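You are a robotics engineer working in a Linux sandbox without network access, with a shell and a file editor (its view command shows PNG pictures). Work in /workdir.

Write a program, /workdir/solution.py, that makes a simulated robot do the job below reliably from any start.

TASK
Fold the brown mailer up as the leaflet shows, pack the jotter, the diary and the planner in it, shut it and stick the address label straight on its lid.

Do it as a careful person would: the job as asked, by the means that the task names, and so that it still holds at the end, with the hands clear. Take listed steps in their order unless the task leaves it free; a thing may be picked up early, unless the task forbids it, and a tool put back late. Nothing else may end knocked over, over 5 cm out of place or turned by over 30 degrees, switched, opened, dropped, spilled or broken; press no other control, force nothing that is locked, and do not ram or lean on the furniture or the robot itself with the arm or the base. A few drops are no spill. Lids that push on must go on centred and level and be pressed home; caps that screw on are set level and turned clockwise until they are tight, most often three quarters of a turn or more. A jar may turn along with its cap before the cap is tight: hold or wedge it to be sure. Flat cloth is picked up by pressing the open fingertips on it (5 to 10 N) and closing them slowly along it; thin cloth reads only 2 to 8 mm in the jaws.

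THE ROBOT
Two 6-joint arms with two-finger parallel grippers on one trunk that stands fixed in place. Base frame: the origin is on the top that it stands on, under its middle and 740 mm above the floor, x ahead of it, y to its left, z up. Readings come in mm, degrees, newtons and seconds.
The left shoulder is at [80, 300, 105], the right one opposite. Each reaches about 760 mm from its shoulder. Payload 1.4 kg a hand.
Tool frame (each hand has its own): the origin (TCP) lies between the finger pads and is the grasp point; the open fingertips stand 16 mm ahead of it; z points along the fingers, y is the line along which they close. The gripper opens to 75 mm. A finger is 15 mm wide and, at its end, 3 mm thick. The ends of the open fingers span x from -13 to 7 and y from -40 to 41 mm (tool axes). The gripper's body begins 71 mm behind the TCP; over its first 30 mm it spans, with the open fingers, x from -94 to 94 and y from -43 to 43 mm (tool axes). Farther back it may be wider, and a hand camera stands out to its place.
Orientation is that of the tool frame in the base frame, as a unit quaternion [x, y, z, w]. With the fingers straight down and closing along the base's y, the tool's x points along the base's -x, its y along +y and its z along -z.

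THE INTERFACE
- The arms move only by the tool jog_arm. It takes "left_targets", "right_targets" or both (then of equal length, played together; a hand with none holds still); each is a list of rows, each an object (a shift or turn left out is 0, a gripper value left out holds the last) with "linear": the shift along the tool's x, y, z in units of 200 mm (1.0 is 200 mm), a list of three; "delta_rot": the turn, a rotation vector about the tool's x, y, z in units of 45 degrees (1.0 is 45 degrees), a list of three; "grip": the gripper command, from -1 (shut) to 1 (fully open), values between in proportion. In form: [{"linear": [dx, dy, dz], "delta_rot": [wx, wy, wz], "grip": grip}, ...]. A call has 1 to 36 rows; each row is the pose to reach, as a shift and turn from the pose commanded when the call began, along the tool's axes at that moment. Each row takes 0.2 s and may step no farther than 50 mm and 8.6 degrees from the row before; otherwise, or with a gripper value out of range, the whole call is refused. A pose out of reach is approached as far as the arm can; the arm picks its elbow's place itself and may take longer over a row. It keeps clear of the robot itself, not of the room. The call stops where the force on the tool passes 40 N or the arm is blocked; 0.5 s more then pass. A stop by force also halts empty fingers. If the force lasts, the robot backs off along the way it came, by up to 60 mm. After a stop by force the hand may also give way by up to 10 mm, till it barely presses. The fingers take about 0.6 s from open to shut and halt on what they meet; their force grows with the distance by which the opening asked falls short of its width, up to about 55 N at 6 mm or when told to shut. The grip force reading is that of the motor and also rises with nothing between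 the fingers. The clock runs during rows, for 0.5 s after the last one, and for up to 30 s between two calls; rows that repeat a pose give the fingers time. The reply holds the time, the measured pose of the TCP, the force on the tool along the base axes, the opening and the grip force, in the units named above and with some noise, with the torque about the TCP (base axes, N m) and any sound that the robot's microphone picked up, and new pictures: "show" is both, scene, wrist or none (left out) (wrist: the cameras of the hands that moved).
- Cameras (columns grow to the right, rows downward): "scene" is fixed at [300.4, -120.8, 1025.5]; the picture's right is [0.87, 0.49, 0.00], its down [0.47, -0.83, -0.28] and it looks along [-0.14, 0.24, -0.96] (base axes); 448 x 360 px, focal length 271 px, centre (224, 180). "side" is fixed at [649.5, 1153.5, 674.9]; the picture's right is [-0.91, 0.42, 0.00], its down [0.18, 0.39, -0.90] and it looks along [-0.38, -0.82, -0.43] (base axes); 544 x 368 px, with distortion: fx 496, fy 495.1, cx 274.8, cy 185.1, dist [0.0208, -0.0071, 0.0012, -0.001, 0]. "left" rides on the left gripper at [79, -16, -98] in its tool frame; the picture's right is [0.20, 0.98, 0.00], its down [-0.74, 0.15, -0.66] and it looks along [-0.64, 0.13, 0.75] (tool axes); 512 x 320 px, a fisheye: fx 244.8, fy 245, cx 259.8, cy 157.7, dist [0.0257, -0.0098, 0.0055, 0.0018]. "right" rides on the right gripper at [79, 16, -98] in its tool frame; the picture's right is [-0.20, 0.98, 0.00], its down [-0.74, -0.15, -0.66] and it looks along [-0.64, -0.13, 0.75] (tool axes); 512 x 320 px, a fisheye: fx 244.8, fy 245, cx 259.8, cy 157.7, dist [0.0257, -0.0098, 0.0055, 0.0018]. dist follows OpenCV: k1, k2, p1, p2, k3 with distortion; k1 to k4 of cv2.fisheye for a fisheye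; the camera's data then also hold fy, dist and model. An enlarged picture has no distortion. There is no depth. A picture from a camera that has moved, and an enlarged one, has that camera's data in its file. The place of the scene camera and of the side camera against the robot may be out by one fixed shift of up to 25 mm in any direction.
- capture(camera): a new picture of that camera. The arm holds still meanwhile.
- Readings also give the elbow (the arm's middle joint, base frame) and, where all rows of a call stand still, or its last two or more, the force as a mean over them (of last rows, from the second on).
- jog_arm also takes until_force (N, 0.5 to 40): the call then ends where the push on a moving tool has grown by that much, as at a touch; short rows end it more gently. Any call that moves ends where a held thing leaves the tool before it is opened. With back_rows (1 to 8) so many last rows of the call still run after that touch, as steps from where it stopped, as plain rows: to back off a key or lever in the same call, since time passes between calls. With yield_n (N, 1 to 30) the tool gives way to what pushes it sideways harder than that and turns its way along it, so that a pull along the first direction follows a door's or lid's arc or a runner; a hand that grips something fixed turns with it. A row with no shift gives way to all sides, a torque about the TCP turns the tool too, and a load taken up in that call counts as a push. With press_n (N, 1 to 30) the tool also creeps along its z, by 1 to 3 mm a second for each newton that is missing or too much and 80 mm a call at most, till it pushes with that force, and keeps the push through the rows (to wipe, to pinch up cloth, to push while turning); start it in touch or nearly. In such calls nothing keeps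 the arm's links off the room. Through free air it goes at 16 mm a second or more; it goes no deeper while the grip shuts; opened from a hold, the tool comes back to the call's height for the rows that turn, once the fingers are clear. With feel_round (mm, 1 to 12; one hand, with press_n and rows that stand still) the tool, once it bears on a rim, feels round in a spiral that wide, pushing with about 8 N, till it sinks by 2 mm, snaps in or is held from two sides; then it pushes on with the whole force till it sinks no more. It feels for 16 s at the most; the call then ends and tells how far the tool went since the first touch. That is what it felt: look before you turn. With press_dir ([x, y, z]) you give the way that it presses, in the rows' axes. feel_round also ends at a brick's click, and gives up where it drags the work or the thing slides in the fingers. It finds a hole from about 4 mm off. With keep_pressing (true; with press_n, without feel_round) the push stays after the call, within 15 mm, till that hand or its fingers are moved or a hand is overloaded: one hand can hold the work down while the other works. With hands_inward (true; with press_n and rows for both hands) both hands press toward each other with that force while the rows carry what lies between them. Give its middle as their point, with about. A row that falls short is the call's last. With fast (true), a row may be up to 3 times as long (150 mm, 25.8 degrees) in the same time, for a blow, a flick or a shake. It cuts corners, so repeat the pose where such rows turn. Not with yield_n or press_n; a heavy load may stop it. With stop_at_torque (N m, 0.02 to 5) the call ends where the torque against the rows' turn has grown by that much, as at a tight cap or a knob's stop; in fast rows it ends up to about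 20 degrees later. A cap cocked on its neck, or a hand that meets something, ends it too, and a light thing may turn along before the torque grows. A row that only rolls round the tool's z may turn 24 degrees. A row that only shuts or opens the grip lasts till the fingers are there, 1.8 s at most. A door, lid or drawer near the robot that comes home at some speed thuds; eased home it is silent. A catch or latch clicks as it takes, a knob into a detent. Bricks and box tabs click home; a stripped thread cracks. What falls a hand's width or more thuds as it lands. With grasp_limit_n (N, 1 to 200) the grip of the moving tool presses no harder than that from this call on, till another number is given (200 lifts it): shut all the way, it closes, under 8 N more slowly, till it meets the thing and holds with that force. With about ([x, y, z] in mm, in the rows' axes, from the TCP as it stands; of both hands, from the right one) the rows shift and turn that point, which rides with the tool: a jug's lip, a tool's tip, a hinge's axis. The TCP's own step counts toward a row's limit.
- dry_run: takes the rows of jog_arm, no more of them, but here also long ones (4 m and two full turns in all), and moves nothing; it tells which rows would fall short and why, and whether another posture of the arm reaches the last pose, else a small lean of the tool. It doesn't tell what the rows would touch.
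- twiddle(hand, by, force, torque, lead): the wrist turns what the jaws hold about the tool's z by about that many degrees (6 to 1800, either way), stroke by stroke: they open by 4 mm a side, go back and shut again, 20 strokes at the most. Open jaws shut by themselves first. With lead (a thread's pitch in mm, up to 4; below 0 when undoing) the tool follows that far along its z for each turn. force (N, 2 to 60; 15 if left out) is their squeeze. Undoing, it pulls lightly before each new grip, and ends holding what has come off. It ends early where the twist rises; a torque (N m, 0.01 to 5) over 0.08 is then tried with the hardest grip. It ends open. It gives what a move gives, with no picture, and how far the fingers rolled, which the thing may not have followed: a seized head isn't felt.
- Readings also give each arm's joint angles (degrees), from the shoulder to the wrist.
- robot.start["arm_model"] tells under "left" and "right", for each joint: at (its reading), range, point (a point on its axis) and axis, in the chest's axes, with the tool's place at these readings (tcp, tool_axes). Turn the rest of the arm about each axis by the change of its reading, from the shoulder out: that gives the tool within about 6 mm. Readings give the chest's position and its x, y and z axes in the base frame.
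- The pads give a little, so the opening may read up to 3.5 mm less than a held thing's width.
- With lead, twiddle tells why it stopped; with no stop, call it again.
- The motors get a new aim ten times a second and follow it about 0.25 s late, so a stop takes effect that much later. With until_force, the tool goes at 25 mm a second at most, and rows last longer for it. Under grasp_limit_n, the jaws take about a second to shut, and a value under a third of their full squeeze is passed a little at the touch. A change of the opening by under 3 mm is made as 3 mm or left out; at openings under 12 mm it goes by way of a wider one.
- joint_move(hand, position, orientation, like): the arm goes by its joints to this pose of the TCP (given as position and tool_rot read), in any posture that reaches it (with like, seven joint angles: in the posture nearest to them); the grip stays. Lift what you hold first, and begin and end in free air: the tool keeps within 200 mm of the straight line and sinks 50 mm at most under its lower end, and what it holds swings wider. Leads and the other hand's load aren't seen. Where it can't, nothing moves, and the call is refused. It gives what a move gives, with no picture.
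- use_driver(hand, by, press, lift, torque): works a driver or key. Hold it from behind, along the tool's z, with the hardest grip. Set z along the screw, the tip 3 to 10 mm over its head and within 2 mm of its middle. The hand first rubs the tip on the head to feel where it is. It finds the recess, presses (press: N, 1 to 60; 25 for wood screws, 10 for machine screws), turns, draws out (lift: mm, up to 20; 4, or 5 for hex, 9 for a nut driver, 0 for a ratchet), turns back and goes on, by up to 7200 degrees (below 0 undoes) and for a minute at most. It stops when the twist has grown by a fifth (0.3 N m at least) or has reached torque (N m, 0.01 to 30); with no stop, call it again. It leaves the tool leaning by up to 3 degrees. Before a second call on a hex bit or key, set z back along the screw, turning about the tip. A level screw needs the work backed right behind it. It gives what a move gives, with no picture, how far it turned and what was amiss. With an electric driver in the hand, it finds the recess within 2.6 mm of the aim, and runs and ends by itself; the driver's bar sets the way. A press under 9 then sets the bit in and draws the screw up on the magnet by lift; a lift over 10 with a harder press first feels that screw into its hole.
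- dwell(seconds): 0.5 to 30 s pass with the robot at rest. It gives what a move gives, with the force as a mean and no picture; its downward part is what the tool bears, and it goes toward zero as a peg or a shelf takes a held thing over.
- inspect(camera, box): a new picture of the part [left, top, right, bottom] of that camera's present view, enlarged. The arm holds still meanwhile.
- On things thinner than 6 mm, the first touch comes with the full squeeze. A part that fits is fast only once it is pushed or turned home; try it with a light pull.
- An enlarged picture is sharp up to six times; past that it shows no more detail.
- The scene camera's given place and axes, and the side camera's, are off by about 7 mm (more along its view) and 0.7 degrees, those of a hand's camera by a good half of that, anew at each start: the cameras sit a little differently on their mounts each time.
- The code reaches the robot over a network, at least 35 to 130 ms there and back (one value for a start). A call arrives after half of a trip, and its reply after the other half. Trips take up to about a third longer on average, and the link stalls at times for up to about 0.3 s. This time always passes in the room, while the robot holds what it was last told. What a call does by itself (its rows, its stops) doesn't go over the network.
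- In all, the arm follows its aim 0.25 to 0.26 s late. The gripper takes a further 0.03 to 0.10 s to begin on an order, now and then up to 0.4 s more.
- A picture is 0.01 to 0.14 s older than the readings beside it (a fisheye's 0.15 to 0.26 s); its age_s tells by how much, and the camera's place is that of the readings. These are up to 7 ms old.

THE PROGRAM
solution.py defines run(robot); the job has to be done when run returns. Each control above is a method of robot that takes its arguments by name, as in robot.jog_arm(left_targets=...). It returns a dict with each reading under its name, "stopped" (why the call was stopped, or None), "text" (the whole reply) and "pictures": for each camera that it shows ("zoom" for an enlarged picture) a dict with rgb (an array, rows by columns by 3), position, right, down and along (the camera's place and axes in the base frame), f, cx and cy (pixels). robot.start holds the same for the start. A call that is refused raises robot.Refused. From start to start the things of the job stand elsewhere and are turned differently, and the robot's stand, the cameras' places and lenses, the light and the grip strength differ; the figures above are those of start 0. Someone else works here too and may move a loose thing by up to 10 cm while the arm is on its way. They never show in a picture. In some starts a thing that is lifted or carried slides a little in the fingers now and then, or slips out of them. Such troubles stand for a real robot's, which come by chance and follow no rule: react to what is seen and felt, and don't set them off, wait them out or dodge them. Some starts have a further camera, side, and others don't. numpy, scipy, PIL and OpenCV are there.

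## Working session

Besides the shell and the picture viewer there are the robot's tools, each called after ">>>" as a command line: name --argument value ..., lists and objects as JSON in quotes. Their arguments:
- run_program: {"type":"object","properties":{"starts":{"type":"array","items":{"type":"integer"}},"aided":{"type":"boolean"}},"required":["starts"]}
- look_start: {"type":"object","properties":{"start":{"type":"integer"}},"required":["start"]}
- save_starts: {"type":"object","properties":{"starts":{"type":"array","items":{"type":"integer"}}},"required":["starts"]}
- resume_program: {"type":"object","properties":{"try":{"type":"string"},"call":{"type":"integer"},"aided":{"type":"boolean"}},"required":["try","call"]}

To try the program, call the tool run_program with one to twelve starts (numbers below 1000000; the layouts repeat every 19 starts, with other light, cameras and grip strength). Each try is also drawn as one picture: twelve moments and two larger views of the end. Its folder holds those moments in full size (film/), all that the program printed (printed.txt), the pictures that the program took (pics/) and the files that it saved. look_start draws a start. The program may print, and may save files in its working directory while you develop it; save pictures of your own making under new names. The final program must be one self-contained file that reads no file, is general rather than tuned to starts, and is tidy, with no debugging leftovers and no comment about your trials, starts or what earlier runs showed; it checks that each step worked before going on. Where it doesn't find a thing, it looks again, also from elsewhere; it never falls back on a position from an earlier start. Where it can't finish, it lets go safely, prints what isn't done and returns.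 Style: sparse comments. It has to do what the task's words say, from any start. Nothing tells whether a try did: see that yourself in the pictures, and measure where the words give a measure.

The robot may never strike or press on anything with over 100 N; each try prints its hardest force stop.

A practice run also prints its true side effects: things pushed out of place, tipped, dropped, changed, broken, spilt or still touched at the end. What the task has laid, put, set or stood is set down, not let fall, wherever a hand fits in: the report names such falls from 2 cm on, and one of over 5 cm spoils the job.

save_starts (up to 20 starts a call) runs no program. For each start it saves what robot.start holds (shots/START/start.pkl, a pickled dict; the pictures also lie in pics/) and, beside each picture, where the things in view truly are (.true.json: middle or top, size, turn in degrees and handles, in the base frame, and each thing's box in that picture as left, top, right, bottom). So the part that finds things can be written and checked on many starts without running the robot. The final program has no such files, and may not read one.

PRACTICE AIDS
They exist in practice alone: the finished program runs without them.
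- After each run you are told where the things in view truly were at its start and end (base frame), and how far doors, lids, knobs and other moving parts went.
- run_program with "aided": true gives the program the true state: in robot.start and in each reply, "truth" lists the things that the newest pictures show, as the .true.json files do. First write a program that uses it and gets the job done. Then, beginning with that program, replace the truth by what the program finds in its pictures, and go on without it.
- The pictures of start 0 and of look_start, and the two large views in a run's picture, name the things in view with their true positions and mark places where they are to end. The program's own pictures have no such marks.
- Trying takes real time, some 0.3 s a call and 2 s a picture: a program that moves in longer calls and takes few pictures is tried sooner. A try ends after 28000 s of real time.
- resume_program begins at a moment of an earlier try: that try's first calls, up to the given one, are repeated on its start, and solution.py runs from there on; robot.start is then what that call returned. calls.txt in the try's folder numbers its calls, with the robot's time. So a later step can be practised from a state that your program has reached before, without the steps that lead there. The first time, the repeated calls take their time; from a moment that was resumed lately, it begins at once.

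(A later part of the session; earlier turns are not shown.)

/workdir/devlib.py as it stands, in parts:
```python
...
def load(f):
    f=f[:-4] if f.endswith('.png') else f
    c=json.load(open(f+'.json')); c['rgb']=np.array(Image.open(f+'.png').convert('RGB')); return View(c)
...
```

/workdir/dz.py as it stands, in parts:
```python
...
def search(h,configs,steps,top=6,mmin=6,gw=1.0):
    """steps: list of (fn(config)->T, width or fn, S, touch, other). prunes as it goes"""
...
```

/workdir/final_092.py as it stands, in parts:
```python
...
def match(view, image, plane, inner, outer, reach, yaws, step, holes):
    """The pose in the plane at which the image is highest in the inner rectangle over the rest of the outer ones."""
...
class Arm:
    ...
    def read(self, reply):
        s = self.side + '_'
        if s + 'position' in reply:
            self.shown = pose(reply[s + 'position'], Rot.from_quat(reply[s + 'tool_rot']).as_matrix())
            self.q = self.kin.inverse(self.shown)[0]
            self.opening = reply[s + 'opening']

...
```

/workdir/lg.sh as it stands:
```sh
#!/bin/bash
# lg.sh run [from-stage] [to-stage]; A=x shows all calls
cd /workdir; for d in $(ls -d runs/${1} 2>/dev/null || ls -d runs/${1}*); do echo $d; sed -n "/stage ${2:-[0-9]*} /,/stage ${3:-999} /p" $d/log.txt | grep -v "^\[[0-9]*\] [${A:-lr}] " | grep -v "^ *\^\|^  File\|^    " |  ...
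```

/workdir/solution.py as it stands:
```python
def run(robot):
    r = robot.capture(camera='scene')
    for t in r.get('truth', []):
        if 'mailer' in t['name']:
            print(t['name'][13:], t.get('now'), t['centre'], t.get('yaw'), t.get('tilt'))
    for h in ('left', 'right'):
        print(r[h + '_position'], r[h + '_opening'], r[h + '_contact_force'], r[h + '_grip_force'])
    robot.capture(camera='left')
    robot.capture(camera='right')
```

View /workdir/v/a.png

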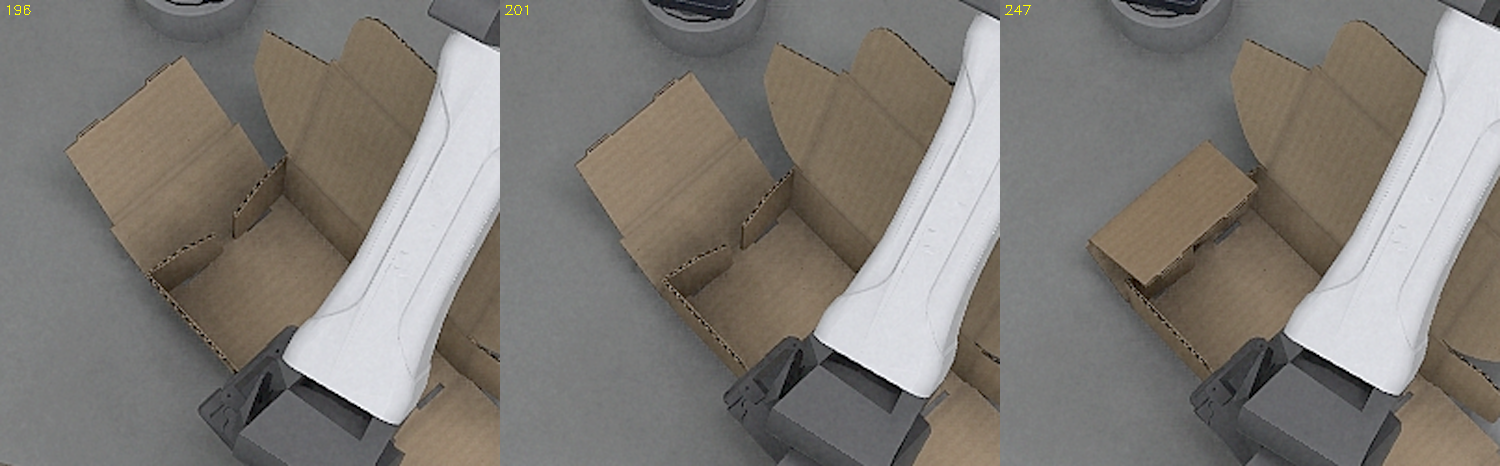

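>>> resume_program --try "092_start195" --call 208 --aided true

```text
start 195: the program crashed; ended at 601 s after 1 calls; force stops 0; side effects: order front is still touched; order left side is still touched; order left inner is still touched; picture: runs/093_start195/film.png
truly, at the start (base frame, mm): brown mailer middle [212.0, 170.0, 2.0], turned 85.0 degrees; jotter middle [317.0, -94.0, 8.0], turned 109.0 degrees; brown mailer inside top [208.0, 170.0, 3.0], turned 85.0 degrees; diary middle [195.0, -138.0, 8.0], turned 87.0 degrees; planner middle [74.0, -103.0, 8.0], turned 85.0 degrees; address label middle [176.0, 510.0, 75.0], turned 111.0 degrees; brown mailer right front ear middle [313.0, 283.0, 2.0], turned to -0.0 degrees (shut 90.0, open 0.0); spare roller middle [258.0, -300.0, 17.0], turned 90.0 degrees; brown mailer front wall middle [303.0, 162.0, 2.0], turned to 0.0 degrees (shut 90.0, open 0.0); brown mailer right outer wall middle [224.0, 300.0, 2.0], turned to -0.0 degrees (shut 90.0, open 0.0); brown mailer right wall top middle [227.0, 336.0, 2.0], turned to 0.0 degrees (shut 90.0, open 0.0); brown mailer right inner wall middle [230.0, 371.0, 2.0], turned to 0.0 degrees (shut 90.0, open 0.0); nylon spacer middle [198.0, -450.0, 122.0], turned 90.0 degrees; rubber roller middle [198.0, -450.0, 145.0], turned 90.0 degrees; worn roller middle [198.0, -450.0, 99.0], turned 90.0 degrees; steel collar middle [198.0, -450.0, 167.0], turned 90.0 degrees
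truly, at the end (base frame, mm): brown mailer middle [260.0, 154.0, 2.0], turned 56.0 degrees; jotter middle [348.0, -225.0, 8.0], turned 179.0 degrees; brown mailer inside top [256.0, 156.0, 3.0], turned 56.0 degrees; diary middle [348.0, -322.0, 8.0], turned 0.0 degrees; planner middle [347.0, -418.0, 8.0], turned 0.0 degrees; address label middle [176.0, 510.0, 75.0], turned 111.0 degrees; brown mailer left inner wall middle [208.0, 78.0, 37.0], turned to 109.7 degrees (shut 90.0, open 0.0); brown mailer left outer wall middle [204.0, 72.0, 34.0], turned to 90.0 degrees (shut 90.0, open 0.0); brown mailer left front ear middle [233.0, 57.0, 33.0], turned to 89.6 degrees (shut 90.0, open 0.0); brown mailer left wall top middle [206.0, 75.0, 68.0], turned to 70.4 degrees (shut 90.0, open 0.0); brown mailer right front ear middle [380.0, 217.0, 33.0], turned to -10.6 degrees (shut 90.0, open 0.0); brown mailer left back ear middle [176.0, 96.0, 36.0], turned to 89.6 degrees (shut 90.0, open 0.0); brown mailer front wall middle [308.0, 120.0, 34.0], turned to 90.1 degrees (shut 90.0, open 0.0); brown mailer right outer wall middle [333.0, 262.0, 2.0], turned to 0.2 degrees (shut 90.0, open 0.0); brown mailer right wall top middle [354.0, 291.0, 2.0], turned to 1.1 degrees (shut 90.0, open 0.0); brown mailer back wall middle [208.0, 189.0, 34.0], turned to 82.9 degrees (shut 90.0, open 0.0)
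truly, parts that move: brown mailer right front ear turns from 90 (shut) to 0 (open) degrees: -0 at the start, -29.4 to -0 on the way, -10.6 at the end; brown mailer front wall turns from 90 (shut) to 0 (open) degrees: 0 at the start, 0 to 148.8 on the way, 90.1 at the end; brown mailer right outer wall turns from 90 (shut) to 0 (open) degrees: -0 at the start, -0 to 4.8 on the way, 0.2 at the end; brown mailer right wall top turns from 90 (shut) to 0 (open) degrees: 0 at the start, 0 to 2.1 on the way, 1.1 at the end; brown mailer right inner wall turns from 90 (shut) to 0 (open) degrees: 0 at the start, 0 to 1.7 on the way, 1.1 at the end; brown mailer back wall turns from 90 (shut) to 0 (open) degrees: -0 at the start, -1.1 to 148 on the way, 82.9 at the end; brown mailer left outer wall turns from 90 (shut) to 0 (open) degrees: -0 at the start, -0.7 to 90.8 on the way, 90 at the end; brown mailer left front ear turns from 90 (shut) to 0 (open) degrees: -0 at the start, -29.4 to 161.8 on the way, 89.6 at the end
 None [260.0, 154.0, 2.0] 56.0 0
Traceback (most recent call last):
  File "solution.py", line 5, in run
    print(t['name'][13:], t.get('now'), t['centre'], t.get('yaw'), t.get('tilt'))
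                                        ~^^^^^^^^^^
KeyError: 'centre'
```

```bash
cd /workdir; cp final_092.py solution.py; ls runs | tail -80 | tr '\n' ' '; cat > rs.py <<'E'
import glob,re,pickle,sys
for d in sorted(sum([glob.glob(f'runs/{p}*') for p in sys.argv[1:]],[])):
    try: L=open(d+'/log.txt').read().split('\n')
    except: continue
    try: log=pickle.load(open(d+'/log.pkl','rb'))
    except: continue
    out=[]
    for st in (10,16):
        i=[k for k,l in enumerate(L) if f'stage {st} ' in l]
        if not i: continue
        j=[k for k,l in enumerate(L) if f'stage {st+1} ' in l] or [len(L)-2]
        a,b=int(re.match(r'\[(\d+)',L[i[0]])[1]),int((re.match(r'\[(\d+)',L[j[0]]) or [0,9999])[1])
        n=sum(1 for name,kw,r in log[a:b] if kw.get('grasp_limit_n',200)<100)
        look=next(l for l in L[i[0]:] if 'look' in l)
        g=lambda k:(re.search(r' '+re.escape(k)+r'=(-?\d+)',look.split('|')[0]) or [0,'?'])[1]
        s='-' if st==10 else '+'
        out.append(f"{s} n={n} b={g('b')} f={g('f')} be={g('be'+s)} fe={g('fe'+s)} {look.split('err')[-1][:22]}")
    print(d[5:].ljust(14),' | '.join(o.ljust(55) for o in out))
E
python3 rs.py 084 085 086 087 088 089
```

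```text
083_start61 083_start63 083_start72 085_start104 085_start107 085_start118 085_start125 085_start126 085_start128 085_start131 085_start135 085_start57 085_start61 085_start63 085_start72 086_start140 086_start141 086_start142 086_start143 086_start144 086_start146 086_start148 086_start149 086_start151 086_start153 086_start155 086_start57 087_start146 088_start156 088_start157 088_start158 088_start159 088_start160 088_start161 088_start162 088_start163 088_start164 088_start165 088_start166 088_start167 089_start168 089_start169 089_start170 089_start171 089_start172 089_start173 089_start174 089_start175 089_start176 089_start177 089_start178 089_start179 090_start180 090_start181 090_start182 091_start183 091_start184 091_start185 091_start186 091_start187 091_start188 091_start189 091_start190 091_start191 091_start192 091_start193 091_start194 092_start187 092_start188 092_start195 092_start196 092_start197 092_start198 092_start199 092_start200 092_start201 092_start202 092_start203 092_start204 093_start195 085_start104   - n=1 b=85 f=90 be=? fe=99  (-1,-1,-0) -0 t-0,-0        | + n=1 b=91 f=90 be=? fe=?  (1,0,-0) -0 t-0,-0          
085_start107   - n=1 b=86 f=90 be=? fe=97  (1,-0,-0) -0 t-0,-0         | + n=1 b=91 f=90 be=? fe=?  (-1,-0,-0) -0 t-0,-0        
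085_start118   - n=1 b=85 f=90 be=? fe=96  (0,0,-0) -0 t0,-0           | + n=1 b=91 f=90 be=? fe=?  (1,-1,-1) 0 t-0,0           
085_start125   - n=1 b=86 f=90 be=? fe=101  (1,-1,-0) 0 t0,0           | + n=1 b=91 f=90 be=? fe=?  (-0,-0,-1) 0 t-0,-0         
085_start126   - n=1 b=85 f=89 be=? fe=100  (0,0,-0) -0 t0,0           | + n=1 b=91 f=90 be=? fe=?  (1,-0,-0) 0 t0,-0           
085_start128   - n=1 b=84 f=90 be=? fe=100  (0,0,-0) 1 t0,-0           | + n=2 b=91 f=90 be=? fe=?  (0,-1,-0) 1 t0,-0           
085_start131   - n=1 b=85 f=90 be=? fe=98  (0,-1,-0) -0 t0,0           | + n=1 b=91 f=90 be=? fe=?  (-1,1,-0) -1 t-0,0          
085_start135   - n=2 b=86 f=90 be=? fe=96  (0,-1,-0) 0 t-0,-0          | + n=1 b=91 f=90 be=? fe=?  (0,0,-0) 1 t-0,-0           
085_start57    - n=1 b=86 f=90 be=? fe=96  (0,0,-0) -0 t-0,-0          | + n=1 b=91 f=90 be=? fe=?  (-5,-1,-0) -2 t0,-0         
085_start61    - n=1 b=86 f=89 be=? fe=98  (1,0,-0) -0 t0,0            | + n=1 b=91 f=90 be=? fe=?  (-2,-3,-0) -1 t0,-0         
085_start63    - n=1 b=86 f=90 be=? fe=98  (1,-0,-0) -0 t0,0           | + n=1 b=91 f=91 be=? fe=?  (-0,1,-0) -0 t-0,-0         
085_start72    - n=1 b=85 f=90 be=? fe=98  (-0,0,-0) -0 t0,-0          | + n=1 b=91 f=91 be=? fe=?  (0,0,-1) 0 t-0,-0           
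086_start140   - n=1 b=85 f=90 be=? fe=99  (0,0,-0) 0 t0,-0            | + n=1 b=91 f=90 be=? fe=?  (1,-0,-0) 0 t-0,0           
086_start141   - n=1 b=84 f=90 be=? fe=96  (0,0,-0) 0 t-0,0            | + n=1 b=91 f=90 be=? fe=?  (-0,-1,-0) -0 t-0,-0        
086_start142   - n=2 b=85 f=90 be=? fe=98  (-0,-1,-0) -0 t-0,0         | + n=1 b=91 f=90 be=? fe=?  (1,1,-1) -0 t-0,-1          
086_start143   - n=1 b=85 f=90 be=? fe=97  (0,0,-0) -0 t-0,0           | + n=1 b=91 f=90 be=? fe=?  (1,-0,-1) -0 t-0,-1         
086_start144   - n=1 b=86 f=90 be=? fe=98  (-0,0,-0) 0 t0,0            | + n=1 b=90 f=90 be=? fe=?  (-0,-0,-0) 0 t-0,-0         
086_start146   - n=1 b=85 f=90 be=? fe=97  (0,-0,-0) -0 t0,0           | + n=1 b=90 f=90 be=? fe=?  (1,0,-0) 0 t-0,0            
086_start148   - n=1 b=86 f=90 be=? fe=99  (-1,-0,-0) -0 t0,-0         | + n=1 b=91 f=90 be=? fe=?  (1,-0,-0) -0 t-0,0          
086_start149   - n=1 b=86 f=90 be=? fe=98  (0,0,-0) 0 t-0,0            | + n=1 b=91 f=90 be=? fe=?  (0,0,-0) 0 t0,-0            
086_start151   - n=1 b=85 f=90 be=? fe=98  (1,1,-0) -0 t-0,0           | + n=3 b=91 f=90 be=? fe=?  (3,-0,-0) 1 t-0,-0          
086_start153   - n=3 b=86 f=90 be=? fe=98  (1,-0,-0) -0 t-0,-0         | + n=1 b=91 f=90 be=? fe=?  (0,-1,-1) -0 t-0,-0         
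086_start155   - n=1 b=86 f=90 be=? fe=97  (0,0,-0) 0 t0,0             | + n=1 b=91 f=90 be=? fe=?  (1,-2,-1) 0 t-0,-1          
086_start57    - n=1 b=85 f=91 be=? fe=96  (0,0,-0) 0 t0,0             | + n=1 b=91 f=90 be=? fe=?  (2,-0,-1) 0 t-0,-1          
087_start146   + n=0 b=88 f=90 be=? fe=100  (1,0,-0) 0 t0,-0          
088_start156   - n=1 b=85 f=90 be=? fe=97  (1,0,-0) -0 t0,-0           | + n=1 b=89 f=90 be=? fe=98  (-1,-1,-0) -0 t-0,-0       
088_start157   - n=1 b=84 f=90 be=? fe=95  (-0,0,-0) -0 t-0,0          | + n=1 b=89 f=90 be=? fe=96  (-0,-0,-0) 0 t-0,0         
088_start158   - n=1 b=86 f=90 be=? fe=97  (1,-0,-0) -1 t-0,0          | + n=1 b=90 f=90 be=? fe=100  (0,-1,-0) -0 t0,-0        
088_start159   - n=1 b=86 f=90 be=? fe=99  (-0,0,-0) -0 t-0,-0         | + n=1 b=89 f=90 be=? fe=98  (-1,-1,-0) -0 t0,-0        
088_start160   - n=1 b=85 f=90 be=? fe=98  (0,0,-0) 0 t0,0             | + n=1 b=89 f=90 be=? fe=98  (-0,-0,-0) 0 t-0,-0        
088_start161   - n=1 b=86 f=90 be=? fe=97  (-1,-0,-0) -0 t0,-0         | + n=1 b=89 f=90 be=? fe=98  (0,0,-0) -0 t0,0           
088_start162   - n=1 b=84 f=90 be=? fe=97  (-0,0,-0) -0 t0,0           | + n=1 b=89 f=90 be=? fe=96  (-1,-1,-0) -0 t-0,0        
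088_start163   - n=1 b=85 f=90 be=? fe=100  (0,-0,-0) 0 t-0,-0         | + n=1 b=89 f=89 be=? fe=97  (-1,-1,-0) -0 t-0,-0       
088_start164   - n=1 b=85 f=90 be=? fe=96  (0,-0,-0) -0 t0,-0          | + n=3 b=89 f=90 be=? fe=99  (-0,-0,-0) 0 t0,-0         
088_start165   - n=1 b=85 f=90 be=? fe=96  (-0,0,-0) -0 t0,-0          | + n=2 b=89 f=90 be=? fe=100  (1,-1,-0) -0 t-0,-0       
088_start166   - n=1 b=84 f=90 be=? fe=97  (-0,0,-0) 0 t0,0            | + n=2 b=89 f=89 be=? fe=99  (-1,-2,-0) 0 t0,-0         
088_start167   - n=1 b=85 f=90 be=? fe=101  (-0,1,-0) 0 t0,0           | + n=1 b=89 f=90 be=? fe=96  (0,-1,-0) -0 t-0,0         
089_start168   - n=1 b=84 f=90 be=? fe=99  (-0,-0,-0) 0 t0,0           | + n=1 b=90 f=90 be=? fe=98  (-1,-2,-0) 0 t0,0          
089_start169   - n=1 b=84 f=89 be=? fe=98  (0,-1,-1) -0 t-0,1          | + n=1 b=89 f=90 be=? fe=97  (1,2,-0) 0 t-0,-0          
089_start170   - n=1 b=84 f=90 be=? fe=98  (1,-0,-0) -0 t-0,0          | + n=1 b=90 f=90 be=? fe=98  (1,1,-0) 0 t0,-0           
089_start171   - n=1 b=86 f=90 be=? fe=98  (-0,0,-0) -0 t0,-0          | + n=1 b=89 f=90 be=? fe=98  (-0,-1,-0) -0 t0,0         
089_start172   - n=1 b=86 f=90 be=? fe=98  (1,0,-0) -0 t0,-0           | + n=1 b=90 f=90 be=? fe=97  (-2,-2,-0) -1 t0,0         
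089_start173   - n=1 b=86 f=90 be=? fe=96  (1,-0,-0) 0 t-0,0           | + n=1 b=89 f=90 be=? fe=97  (-3,-1,-0) -1 t0,-0 l      
089_start174   - n=1 b=84 f=90 be=? fe=98  (-0,-0,-0) 0 t0,-0          | + n=1 b=89 f=90 be=? fe=94  (-3,-0,-0) 0 t-0,0         
089_start175   - n=1 b=86 f=90 be=? fe=96  (1,-0,-0) -0 t0,-0          | + n=1 b=89 f=90 be=? fe=98  (-1,-0,-0) -0 t-0,-0       
089_start176   - n=1 b=84 f=90 be=? fe=96  (-0,-0,-0) -0 t0,0          | + n=1 b=89 f=90 be=? fe=96  (-0,0,-0) 0 t-0,0          
089_start177   - n=1 b=85 f=89 be=? fe=97  (1,-0,-1) -1 t-0,1          | + n=1 b=89 f=90 be=? fe=98  (-2,1,-0) -0 t-0,-0        
089_start178   - n=1 b=85 f=90 be=? fe=96  (0,0,-0) -0 t-0,-0          | + n=1 b=89 f=89 be=? fe=98  (0,-0,-0) 0 t-0,0          
089_start179   - n=1 b=85 f=90 be=? fe=98  (1,0,-0) -0 t0,0            | + n=2 b=89 f=89 be=? fe=97  (1,0,-0) 0 t-0,-0          
```

```bash
cd /workdir; cat > rs2.py <<'E'
import glob,re,pickle,sys
import numpy as np
for d in sorted(sum([glob.glob(f'runs/{p}*') for p in sys.argv[1:]],[])):
    try: L=open(d+'/log.txt').read().split('\n'); log=pickle.load(open(d+'/log.pkl','rb'))
    except: continue
    by={int(re.match(r'\[(\d+)',l)[1]):l for l in L if re.match(r'\[\d+\] [r!] ',l)}
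    for st in (10,16):
        i=[k for k,l in enumerate(L) if f'stage {st} ' in l]
        if not i: continue
        j=[k for k,l in enumerate(L) if f'stage {st+1} ' in l] or [len(L)-2]
        a,b=int(re.match(r'\[(\d+)',L[i[0]])[1]),int((re.match(r'\[(\d+)',L[j[0]]) or [0,9999])[1])
        ks=[k for k in range(a,min(b,len(log))) if log[k][1].get('grasp_limit_n',200)<100]
        for n,k in enumerate(ks):
            s=''
            for m in (k-2,k-1,k,k+1):
                r=log[m][2]; e=re.search(r' e (\[.*?\])',by.get(m,' e [?]'))[1].replace(' ','')
                s+=f" | {e if m in(k-2,k+1) else ''} o{r['right_opening']:.1f} g{r['right_grip_force']:.0f} Fz{r['right_contact_force'][2]:.0f} {'c'*(r.get('heard') or '').count('click')}{'S' if r['stopped'] else ''}"
            print(d[5:].replace('start',''),'-+'[st>10],f'{n+1}/{len(ks)}',s)
E
python3 rs2.py 085 086 088 089 > /tmp/r.txt; grep -v " 1/1 " /tmp/r.txt; echo; grep " 1/1 " /tmp/r.txt | awk 'NR%4==0 || NR%4==1' | head -36
```

```text
085_128 + 1/2  | [2,1,9] o12.1 g20 Fz16  |  o8.6 g34 Fz14  |  o8.6 g35 Fz13  | [1,-4,18] o8.8 g35 Fz32 
085_128 + 2/2  | [0,0,2] o9.2 g6 Fz0 S |  o8.6 g53 Fz0  |  o9.0 g19 Fz1  | [0,-2,13] o9.2 g19 Fz24 cc
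085_135 - 1/2  | [-2,4,9] o11.2 g18 Fz15  |  o8.7 g38 Fz15  |  o8.7 g38 Fz13  | [-4,0,19] o8.7 g39 Fz35 
085_135 - 2/2  | [-2,3,8] o8.4 g58 Fz1 S |  o8.4 g57 Fz2  |  o8.7 g19 Fz2  | [-4,2,12] o9.5 g18 Fz23 cc
086_142 - 1/2  | [-1,3,7] o11.4 g16 Fz12  |  o8.8 g35 Fz13  |  o8.8 g34 Fz12  | [-3,-1,17] o8.8 g35 Fz33 
086_142 - 2/2  | [0,0,0] o9.0 g15 Fz1  |  o8.6 g50 Fz-0  |  o8.8 g17 Fz-0  | [-1,-1,12] o9.2 g18 Fz23 cc
086_151 + 1/3  | [2,1,9] o11.9 g28 Fz14  |  o8.8 g41 Fz16  |  o8.8 g41 Fz17  | [2,-4,19] o8.8 g42 Fz35 
086_151 + 2/3  | [0,-2,0] o8.4 g53 Fz1 S |  o8.4 g54 Fz-1  |  o8.8 g21 Fz-0  | [1,-1,11] o8.8 g20 Fz21 
086_151 + 3/3  | [1,1,4] o10.5 g4 Fz1 S |  o8.4 g59 Fz0  |  o9.1 g15 Fz1  | [2,-1,10] o9.4 g13 Fz18 cc
086_153 - 1/3  | [1,4,7] o10.8 g12 Fz15  |  o8.4 g41 Fz15  |  o8.4 g40 Fz16  | [-2,1,18] o8.6 g42 Fz35 
086_153 - 2/3  | [0,-1,0] o8.9 g17 Fz-0 S |  o8.4 g58 Fz-0  |  o8.9 g20 Fz0  | [0,2,11] o8.9 g20 Fz20 
086_153 - 3/3  | [1,3,4] o8.4 g52 Fz1 S |  o8.4 g52 Fz1  |  o8.9 g14 Fz3  | [-1,3,9] o9.5 g13 Fz18 cc
088_164 + 1/3  | [3,1,7] o11.1 g20 Fz14  |  o8.4 g37 Fz13  |  o8.4 g37 Fz14  | [2,-3,17] o8.6 g38 Fz33 
088_164 + 2/3  | [2,0,0] o11.1 g4 Fz0 S |  o8.4 g56 Fz-1  |  o8.9 g20 Fz0  | [2,0,12] o8.9 g20 Fz20 
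088_164 + 3/3  | [2,1,1] o9.2 g8 Fz1 S |  o8.4 g56 Fz1  |  o9.2 g15 Fz0  | [2,0,8] o9.2 g10 Fz12 cc
088_165 + 1/2  | [4,0,6] o11.0 g18 Fz16  |  o8.6 g41 Fz16  |  o8.6 g40 Fz15  | [2,-4,16] o8.6 g41 Fz34 
088_165 + 2/2  | [1,0,-2] o9.8 g1 Fz0  |  o8.4 g54 Fz0  |  o8.8 g21 Fz-0  | [1,-2,12] o9.0 g18 Fz24 cc
088_166 + 1/2  | [5,2,6] o12.4 g20 Fz12  |  o8.6 g32 Fz13  |  o8.6 g32 Fz14  | [4,-3,15] o8.8 g32 Fz34 
088_166 + 2/2  | [2,0,-2] o9.2 g6 Fz-1 S |  o8.4 g53 Fz0  |  o8.9 g18 Fz1  | [1,-1,11] o9.0 g19 Fz22 cc
089_179 + 1/2  | [4,3,8] o12.2 g18 Fz13  |  o8.6 g33 Fz12  |  o8.6 g33 Fz12  | [3,-2,17] o8.9 g34 Fz33 
089_179 + 2/2  | [5,1,4] o9.2 g6 Fz2 S |  o8.6 g52 Fz4  |  o8.9 g18 Fz3  | [2,-1,13] o9.2 g19 Fz26 cc

085_104 - 1/1  | [-1,3,7] o11.0 g16 Fz13  |  o8.8 g41 Fz12  |  o9.2 g13 Fz12  | [-3,2,10] o9.5 g14 Fz19 cc
085_107 + 1/1  | [1,-1,8] o10.5 g0 Fz1 S |  o8.6 g56 Fz0  |  o9.2 g14 Fz2  | [2,-2,7] o9.2 g10 Fz14 cc
085_118 - 1/1  | [-2,5,5] o9.5 g5 Fz1 ccS |  o8.5 g56 Fz2  |  o9.2 g15 Fz2  | [-2,4,7] o9.2 g9 Fz12 
085_125 + 1/1  | [4,9,9] o12.9 g16 Fz13  |  o8.6 g58 Fz14  |  o9.1 g15 Fz12  | [5,6,11] o9.5 g12 Fz16 cc
085_126 - 1/1  | [-1,4,6] o11.1 g22 Fz13  |  o8.7 g48 Fz15  |  o9.2 g14 Fz12  | [-3,3,8] o9.4 g11 Fz15 cc
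085_131 - 1/1  | [-2,5,9] o10.5 g19 Fz13  |  o8.5 g51 Fz13  |  o9.0 g14 Fz12  | [-3,4,11] o9.5 g10 Fz14 cc
085_131 + 1/1  | [2,2,9] o12.0 g19 Fz15  |  o8.5 g54 Fz15  |  o9.2 g14 Fz12 cc | [3,0,8] o9.5 g9 Fz14 
085_57 + 1/1  | [3,-1,9] o10.4 g1 Fz3 S |  o8.7 g55 Fz4 cc |  o9.2 g14 Fz1  | [3,-3,10] o9.3 g15 Fz19 
085_61 - 1/1  | [-1,4,7] o9.2 g16 Fz11  |  o8.6 g56 Fz16  |  o9.2 g15 Fz13 cc | [-1,3,7] o9.2 g10 Fz13 
085_63 + 1/1  | [2,9,7] o10.8 g23 Fz11  |  o9.4 g43 Fz12  |  o9.4 g13 Fz10  | [3,7,8] o9.6 g10 Fz12 cc
085_72 - 1/1  | [-2,3,5] o12.3 g0 Fz1 ccS |  o8.6 g55 Fz-1  |  o9.2 g14 Fz-0  | [-3,2,7] o9.2 g9 Fz11 
086_140 + 1/1  | [4,2,9] o12.6 g25 Fz16  |  o8.6 g51 Fz14  |  o9.2 g13 Fz13  | [4,0,9] o9.4 g8 Fz13 cc
086_141 - 1/1  | [-1,1,8] o10.0 g16 Fz16  |  o8.5 g46 Fz16  |  o9.2 g14 Fz14  | [-3,0,10] o9.2 g14 Fz22 cc
086_143 - 1/1  | [-1,2,1] o9.6 g3 Fz2 ccS |  o8.7 g60 Fz0  |  o9.0 g16 Fz1  | [-2,2,8] o9.3 g11 Fz13 
086_143 + 1/1  | [3,-1,9] o9.6 g11 Fz2 S |  o8.4 g55 Fz3  |  o9.0 g15 Fz5  | [2,-1,7] o9.3 g11 Fz14 cc
086_146 - 1/1  | [0,5,7] o11.2 g16 Fz15  |  o8.6 g50 Fz14  |  o9.0 g15 Fz15  | [-2,3,9] o9.4 g12 Fz17 cc
086_146 + 1/1  | [7,13,9] o12.4 g27 Fz13  |  o10.0 g60 Fz14  |  o10.4 g14 Fz11  | [7,11,12] o10.4 g11 Fz17 cc
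086_149 - 1/1  | [0,4,6] o10.8 g12 Fz14  |  o8.6 g38 Fz14  |  o9.2 g13 Fz10  | [-2,3,8] o9.2 g13 Fz14 cc
086_149 + 1/1  | [1,1,7] o10.4 g16 Fz14  |  o8.6 g51 Fz14  |  o9.2 g13 Fz11  | [1,-1,9] o9.2 g13 Fz15 cc
086_155 - 1/1  | [-2,5,8] o12.6 g32 Fz14  |  o8.6 g53 Fz14  |  o9.2 g13 Fz12  | [-4,3,9] o9.4 g9 Fz15 cc
086_155 + 1/1  | [2,2,8] o11.0 g18 Fz14  |  o8.6 g53 Fz14  |  o9.2 g14 Fz14  | [3,0,9] o9.4 g9 Fz14 cc
088_156 - 1/1  | [-3,2,7] o9.3 g14 Fz7  |  o8.7 g56 Fz11 cc |  o9.3 g14 Fz11  | [-3,2,8] o9.3 g10 Fz13 
088_156 + 1/1  | [2,-1,8] o12.3 g25 Fz15  |  o8.4 g56 Fz16  |  o9.0 g14 Fz14  | [2,-2,8] o9.3 g10 Fz13 cc
088_158 - 1/1  | [0,4,7] o11.5 g14 Fz16  |  o8.8 g42 Fz14  |  o9.0 g14 Fz12  | [-1,3,8] o9.5 g10 Fz14 cc
088_158 + 1/1  | [2,1,8] o10.5 g18 Fz16  |  o8.5 g56 Fz16  |  o9.2 g14 Fz13  | [2,-1,9] o9.5 g10 Fz15 cc
088_160 - 1/1  | [1,2,5] o9.8 g12 Fz14  |  o8.7 g48 Fz14  |  o9.2 g12 Fz11  | [-1,2,8] o9.3 g14 Fz17 cc
088_160 + 1/1  | [3,2,9] o12.3 g24 Fz15  |  o8.5 g52 Fz14  |  o9.1 g14 Fz12  | [4,0,9] o9.3 g9 Fz12 cc
088_162 - 1/1  | [-1,4,5] o9.6 g7 Fz8 cc |  o8.6 g60 Fz10  |  o9.2 g15 Fz10  | [-3,4,9] o9.6 g13 Fz18 
088_162 + 1/1  | [2,2,8] o11.4 g23 Fz16  |  o8.6 g50 Fz13  |  o9.0 g14 Fz13  | [4,-1,11] o9.4 g12 Fz18 cc
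088_164 - 1/1  | [0,4,7] o11.9 g23 Fz12  |  o8.6 g47 Fz13  |  o9.2 g14 Fz11  | [-1,3,8] o9.5 g10 Fz14 cc
088_165 - 1/1  | [0,1,0] o8.8 g26 Fz0 ccS |  o8.4 g60 Fz-0  |  o9.0 g16 Fz0  | [-2,1,9] o9.2 g12 Fz17 
088_167 + 1/1  | [1,0,8] o10.9 g16 Fz15  |  o8.6 g40 Fz14  |  o8.6 g40 Fz14  | [2,-1,8] o9.2 g8 Fz10 cc
089_168 - 1/1  | [0,5,6] o9.8 g8 Fz10 cc |  o8.7 g48 Fz10  |  o9.2 g12 Fz9  | [-1,5,12] o9.4 g13 Fz17 
089_169 + 1/1  | [1,3,3] o9.6 g4 Fz1 ccS |  o8.7 g54 Fz-1  |  o9.3 g14 Fz1  | [2,1,6] o9.3 g8 Fz10 
089_170 - 1/1  | [-1,4,1] o9.6 g3 Fz1 ccS |  o8.6 g59 Fz3  |  o9.1 g15 Fz1  | [-1,3,8] o9.6 g11 Fz16 
089_171 + 1/1  | [2,-1,5] o10.3 g10 Fz10  |  o8.4 g48 Fz8  |  o9.1 g14 Fz8  | [2,-2,6] o9.1 g10 Fz10 cc
```

```bash
cd /workdir; mkdir -p exp; cat > exp/h.py <<'E'
import numpy as np
from scipy.spatial.transform import Rotation as Rot
class H:
    def __init__(s, robot):
        s.robot=robot; s.r=robot.start; s.show('start')
    def show(s, tag):
        r=s.r; t=s.robot.capture(camera='scene').get('truth',[])
        a=' '.join(''.join(w[0] for w in x['name'].split()[2:])+f"={x['now']:.1f}" for x in t if 'now' in x and 'right' not in x['name'] and 'mailer' in x['name'])
        print(tag, np.round(r['right_position'],1).tolist(), 'o',r['right_opening'],'g',r['right_grip_force'],'F',np.round(r['right_contact_force']).tolist(), r.get('heard') or '', 'STOP' if r.get('stopped') else '', a)
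    def move(s, d, n=9, hold=1, grip=None, **how):
        R=Rot.from_quat(s.r['right_tool_rot']).as_matrix(); v=R.T@np.array(d,float)/200
        rows=[{'linear':(v*min(1,(i+1)/n)).tolist(), **({} if grip is None else {'grip':grip/37.5-1})} for i in range(n+hold)]
        s.r=s.robot.jog_arm(right_targets=rows, **how); s.show(f'move{d}')
    def grip(s, w, hold=0, **how):
        s.r=s.robot.jog_arm(right_targets=[{'grip':w/37.5-1}]*(1+hold), **how); s.show(f'grip{w}{how}')
E
cat exp/h.py - > solution.py <<'E'
def run(robot):
    h=H(robot)
    print(np.round(Rot.from_quat(h.r['right_tool_rot']).as_matrix(),2).tolist())
    h.move((0,0,-18))
    h.grip(0,grasp_limit_n=7,hold=3)
    h.move((0,0,-6),n=3)
    h.grip(0,grasp_limit_n=200,hold=1)
    h.grip(0,grasp_limit_n=7,hold=3)
    h.move((0,0,-6),n=3)
    robot.inspect(camera='scene',box=[150,120,300,240])
    robot.capture(camera='left')
E
```

```text
(no output)
```

>>> resume_program --try "092_start195" --call 208 --aided true

```text
start 195: the program ran to its end; ended at 612 s after 15 calls; force stops 0; side effects: order is still touched; order front is still touched; order left side is still touched; order left inner is still touched; picture: runs/094_start195/film.png
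truly, at the start (base frame, mm): brown mailer middle [212.0, 170.0, 2.0], turned 85.0 degrees; jotter middle [317.0, -94.0, 8.0], turned 109.0 degrees; brown mailer inside top [208.0, 170.0, 3.0], turned 85.0 degrees; diary middle [195.0, -138.0, 8.0], turned 87.0 degrees; planner middle [74.0, -103.0, 8.0], turned 85.0 degrees; address label middle [176.0, 510.0, 75.0], turned 111.0 degrees; brown mailer right front ear middle [313.0, 283.0, 2.0], turned to -0.0 degrees (shut 90.0, open 0.0); spare roller middle [258.0, -300.0, 17.0], turned 90.0 degrees; brown mailer front wall middle [303.0, 162.0, 2.0], turned to 0.0 degrees (shut 90.0, open 0.0); brown mailer right outer wall middle [224.0, 300.0, 2.0], turned to -0.0 degrees (shut 90.0, open 0.0); brown mailer right wall top middle [227.0, 336.0, 2.0], turned to 0.0 degrees (shut 90.0, open 0.0); brown mailer right inner wall middle [230.0, 371.0, 2.0], turned to 0.0 degrees (shut 90.0, open 0.0); nylon spacer middle [198.0, -450.0, 122.0], turned 90.0 degrees; rubber roller middle [198.0, -450.0, 145.0], turned 90.0 degrees; worn roller middle [198.0, -450.0, 99.0], turned 90.0 degrees; steel collar middle [198.0, -450.0, 167.0], turned 90.0 degrees
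truly, at the end (base frame, mm): brown mailer middle [260.0, 154.0, 2.0], turned 56.0 degrees; jotter middle [348.0, -225.0, 8.0], turned 179.0 degrees; brown mailer inside top [256.0, 156.0, 3.0], turned 56.0 degrees; diary middle [348.0, -322.0, 8.0], turned 0.0 degrees; planner middle [347.0, -418.0, 8.0], turned 0.0 degrees; address label middle [176.0, 510.0, 75.0], turned 111.0 degrees; brown mailer left outer wall middle [204.0, 72.0, 34.0], turned to 89.9 degrees (shut 90.0, open 0.0); brown mailer left inner wall middle [208.0, 78.0, 36.0], turned to 106.3 degrees (shut 90.0, open 0.0); brown mailer left front ear middle [233.0, 57.0, 33.0], turned to 89.6 degrees (shut 90.0, open 0.0); brown mailer right front ear middle [380.0, 217.0, 33.0], turned to -10.6 degrees (shut 90.0, open 0.0); brown mailer left wall top middle [206.0, 75.0, 68.0], turned to 73.8 degrees (shut 90.0, open 0.0); brown mailer left back ear middle [176.0, 96.0, 36.0], turned to 89.5 degrees (shut 90.0, open 0.0); brown mailer front wall middle [308.0, 120.0, 34.0], turned to 90.1 degrees (shut 90.0, open 0.0); brown mailer right outer wall middle [333.0, 262.0, 2.0], turned to 0.2 degrees (shut 90.0, open 0.0); brown mailer right wall top middle [354.0, 291.0, 2.0], turned to 1.1 degrees (shut 90.0, open 0.0); brown mailer back wall middle [208.0, 189.0, 34.0], turned to 83.1 degrees (shut 90.0, open 0.0)
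truly, parts that move: brown mailer right front ear turns from 90 (shut) to 0 (open) degrees: -0 at the start, -10.6 to -0 on the way, -10.6 at the end; brown mailer front wall turns from 90 (shut) to 0 (open) degrees: 0 at the start, 0 to 90.1 on the way, 90.1 at the end; brown mailer right outer wall turns from 90 (shut) to 0 (open) degrees: -0 at the start, -0 to 0.2 on the way, 0.2 at the end; brown mailer right wall top turns from 90 (shut) to 0 (open) degrees: 0 at the start, 0 to 1.1 on the way, 1.1 at the end; brown mailer right inner wall turns from 90 (shut) to 0 (open) degrees: 0 at the start, 0 to 0 on the way, 0 at the end; brown mailer left inner wall turns from 90 (shut) to 0 (open) degrees: 109.7 at the start, 106.3 to 109.7 on the way, 106.3 at the end; brown mailer left outer wall turns from 90 (shut) to 0 (open) degrees: 90 at the start, 89.9 to 90 on the way, 89.9 at the end; brown mailer left front ear turns from 90 (shut) to 0 (open) degrees: 89.6 at the start, 89.5 to 89.6 on the way, 89.6 at the end
start [220.1, 59.4, 44.7] o 8.8 g 14.1 F [1.0, 2.0, 3.0]   liw=109.7 low=90.0 lfe=89.6 lwt=70.4 lbe=89.6 fw=90.1 bw=82.9
[[0.76, -0.57, -0.31], [-0.54, -0.82, 0.18], [-0.36, 0.03, -0.93]]
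move(0, 0, -18) [219.1, 60.0, 32.6] o 9.5 g 10.2 F [-2.0, -3.0, 11.0]   low=89.9 liw=108.1 lfe=89.6 lwt=72.0 lbe=89.6 fw=90.1 bw=83.0
grip0{'grasp_limit_n': 7} [219.0, 60.0, 32.6] o 9.2 g 8.7 F [-1.0, -3.0, 9.0]   low=89.9 liw=107.8 lfe=89.6 lwt=72.3 lbe=89.6 fw=90.1 bw=83.0
move(0, 0, -6) [219.0, 60.1, 26.6] o 9.2 g 8.7 F [-0.0, -1.0, 11.0]   low=89.9 liw=106.9 lfe=89.6 lwt=73.2 lbe=89.6 fw=90.1 bw=83.1
grip0{'grasp_limit_n': 200} [218.8, 60.2, 26.3] o 8.5 g 54.3 F [2.0, 0.0, 11.0]   low=89.9 liw=106.9 lfe=89.5 lwt=73.3 lbe=89.5 fw=90.1 bw=83.1
grip0{'grasp_limit_n': 7} [219.0, 60.1, 25.6] o 9.2 g 8.6 F [-0.0, -1.0, 9.0]   low=89.9 liw=106.6 lfe=89.6 lwt=73.6 lbe=89.6 fw=90.1 bw=83.1
move(0, 0, -6) [219.1, 59.8, 21.6] o 9.2 g 9.4 F [1.0, 1.0, 15.0]   low=89.9 liw=106.3 lfe=89.6 lwt=73.8 lbe=89.5 fw=90.1 bw=83.1
```

```bash
cd /workdir; cp final_092.py solution.py; cat > rs3.py <<'E'
import glob,re,pickle,sys
for d in sorted(sum([glob.glob(f'runs/{p}*') for p in sys.argv[1:]],[])):
    try: L=open(d+'/log.txt').read().split('\n'); log=pickle.load(open(d+'/log.pkl','rb'))
    except: continue
    out=''
    for st in (4,5,6,7,8,9,10):
        i=[k for k,l in enumerate(L) if f'stage {st} ' in l]; j=[k for k,l in enumerate(L) if f'stage {st+1} ' in l] or [len(L)-2]
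        if not i: continue
        a,b=int(re.match(r'\[(\d+)',L[i[0]])[1]),int((re.match(r'\[(\d+)',L[j[0]]) or [0,9999])[1])
        v=[t['now'] for name,kw,r in log[a+1:b+1] for t in r.get('truth',[]) if t['name']=='brown mailer back wall' and name in('inspect','capture') and t['now']>30]
        v=[x for k,x in enumerate(v) if k==0 or abs(x-v[k-1])>.25]
        out+=f' |{st} '+' '.join(f'{x:.1f}' for x in v)
    print(d[5:].replace('start',''),out)
E
python3 rs3.py 088 089; A=x N=40 ./lg.sh 089_start168 4 5
```

```text
088_156  |4  |5 87.0 84.8 |6  |7  |8 70.1 |9 70.2 86.4 |10 85.3 88.0
088_157  |4  |5 85.7 83.4 |6  |7  |8 76.8 |9 76.8 84.8 |10 83.5 87.9
088_158  |4  |5 87.6 86.0 |6  |7  |8 69.5 |9 69.6 87.3 |10 85.8 87.9
088_159  |4  |5 86.9 85.3 |6  |7  |8 70.1 |9 70.1 87.0 |10 85.8 87.9
088_160  |4  |5 85.9 84.1 |6  |7  |8 69.3 |9 69.5 86.1 |10 85.1 87.9
088_161  |4  |5 85.3 83.0 |6  |7  |8 73.7 |9 73.8 86.3 |10 85.7 87.9
088_162  |4  |5 86.1 84.1 |6  |7  |8 75.1 |9 75.2 84.9 |10 84.4 87.9
088_163  |4  |5 86.6 85.3 |6  |7  |8 70.1 |9 70.2 86.4 |10 84.6 87.9
088_164  |4  |5 85.8 83.3 |6  |7  |8 75.1 |9 75.1 86.2 |10 84.9 87.8
088_165  |4  |5 86.5 84.7 |6  |7  |8 70.7 |9 70.8 86.2 |10 84.9 88.0
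088_166  |4  |5 85.3 83.7 |6  |7  |8 75.1 |9 75.1 86.0 |10 84.5 87.9
088_167  |4  |5 85.6 84.6 |6  |7  |8 72.1 |9 72.3 85.9 |10 85.3 87.8
089_168  |4  |5 86.8 84.5 |6  |7  |8 69.8 |9 69.9 85.9 |10 84.4 87.9
089_169  |4  |5 87.2 84.7 |6  |7  |8 72.1 |9 72.2 86.3 |10 84.5 88.0
089_170  |4  |5 85.6 83.5 |6  |7  |8 78.5 |9 78.4 84.4 |10 83.8 88.0
089_171  |4  |5 86.7 84.2 |6  |7  |8 69.4 |9 69.5 87.0 |10 85.8 87.9
089_172  |4  |5 87.2 85.7 |6  |7  |8 69.9 |9 70.0 87.2 |10 85.8 87.9
089_173  |4  |5 85.8 85.1 |6  |7  |8 70.0 |9 70.1 86.8 |10 85.6 87.9
089_174  |4  |5 85.4 83.7 |6  |7  |8 70.2 |9 70.3 85.6 |10 84.2 87.8
089_175  |4  |5 85.7 84.7 |6  |7  |8 69.3 |9 69.4 87.0 |10 86.4 87.9
089_176  |4  |5 85.6 83.5 |6  |7  |8 75.3 |9 75.3 85.7 |10 84.4 87.8
089_177  |4  |5 87.2 85.0 |6  |7  |8 69.6 |9 69.8 86.7 |10 85.4 87.9
089_178  |4  |5 86.0 84.4 |6  |7  |8 68.4 |9 68.4 85.8 |10 84.7 87.9
089_179  |4  |5 86.5 84.9 |6  |7  |8 69.6 |9 69.6 85.9 |10 85.2 87.9
runs/089_start168
[149] stage 4 raise_back 00:15:10
[150] l 359.4 [412, 212, 109] e [1, 1, 0] 1 F [2, 0, 0] o 2.3 
[151] look (351,147,71) -0 t-19,-7 f=83 fe-=-15 o+=4 | m5 err (1,0,1) 0 
[152] r 360.6 [499, -269, 190] e [-1, 1, 0] 0 F [0, 0, -1] o 54.5 
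[153] r 371.4 [255, -26, 114] e [20, -17, 0] 28 F [0, 1, -1] o 54.5 
[154] r 373.2 [236, -10, 112] e [0, 0, -1] 1 F [0, -1, 2] o 54.5 
[155] r 374.5 [249, 18, 103] e [1, -1, -2] 1 F [-2, -3, 1] o 54.5 
[156] r 375.7 [249, 18, 103] e [1, -1, -2] 0 F [0, 0, 1] o 2.0 
[157] l 376.8 [412, 210, 110] e [0, -2, 1] 0 F [-1, 0, -1] o 52.4 
[158] l 378.2 [413, 240, 155] e [1, -1, -1] 0 F [-4, -2, -3] o 52.4 
[159] l 385.7 [222, 721, 228] e [2, 1, -2] 1 F [0, -3, -2] o 52.4 
[160] l 386.7 [220, 721, 229] e [0, 1, -1] 0 F [1, 0, -2] o 52.4 
[161] r 389.6 [278, -2, 88] e [1, -1, -4] 1 F [1, 2, 1] o 2.0 
[162] r 397.4 [247, -2, 74] e [-4, 0, 11] 30 F [-2, -1, 4] o 2.1 
[163] r 399.5 [257, 5, 80] e [7, 7, 18] 10 F [1, -1, 11] o 2.3 
[165] r 433.8 [199, -1, 54] e [-1, -2, -3] 1 F [1, 2, -3] o 2.0 
[166] r 434.8 [198, 0, 55] e [-1, -1, -2] 1 F [1, 1, 0] o 40.0 
[167] r 436.1 [192, -45, 77] e [-1, -1, 0] 0 F [0, 2, 0] o 40.0 
[168] r 443.7 [501, -268, 191] e [1, 2, 1] 0 F [-3, 0, -1] o 40.0 
[169] look (278,119,1) -12 f=88 fe-=-11 | m6 err (-0,0,-1) 0 
[169] stage 5 hold_for[-1] 00:16:12
```

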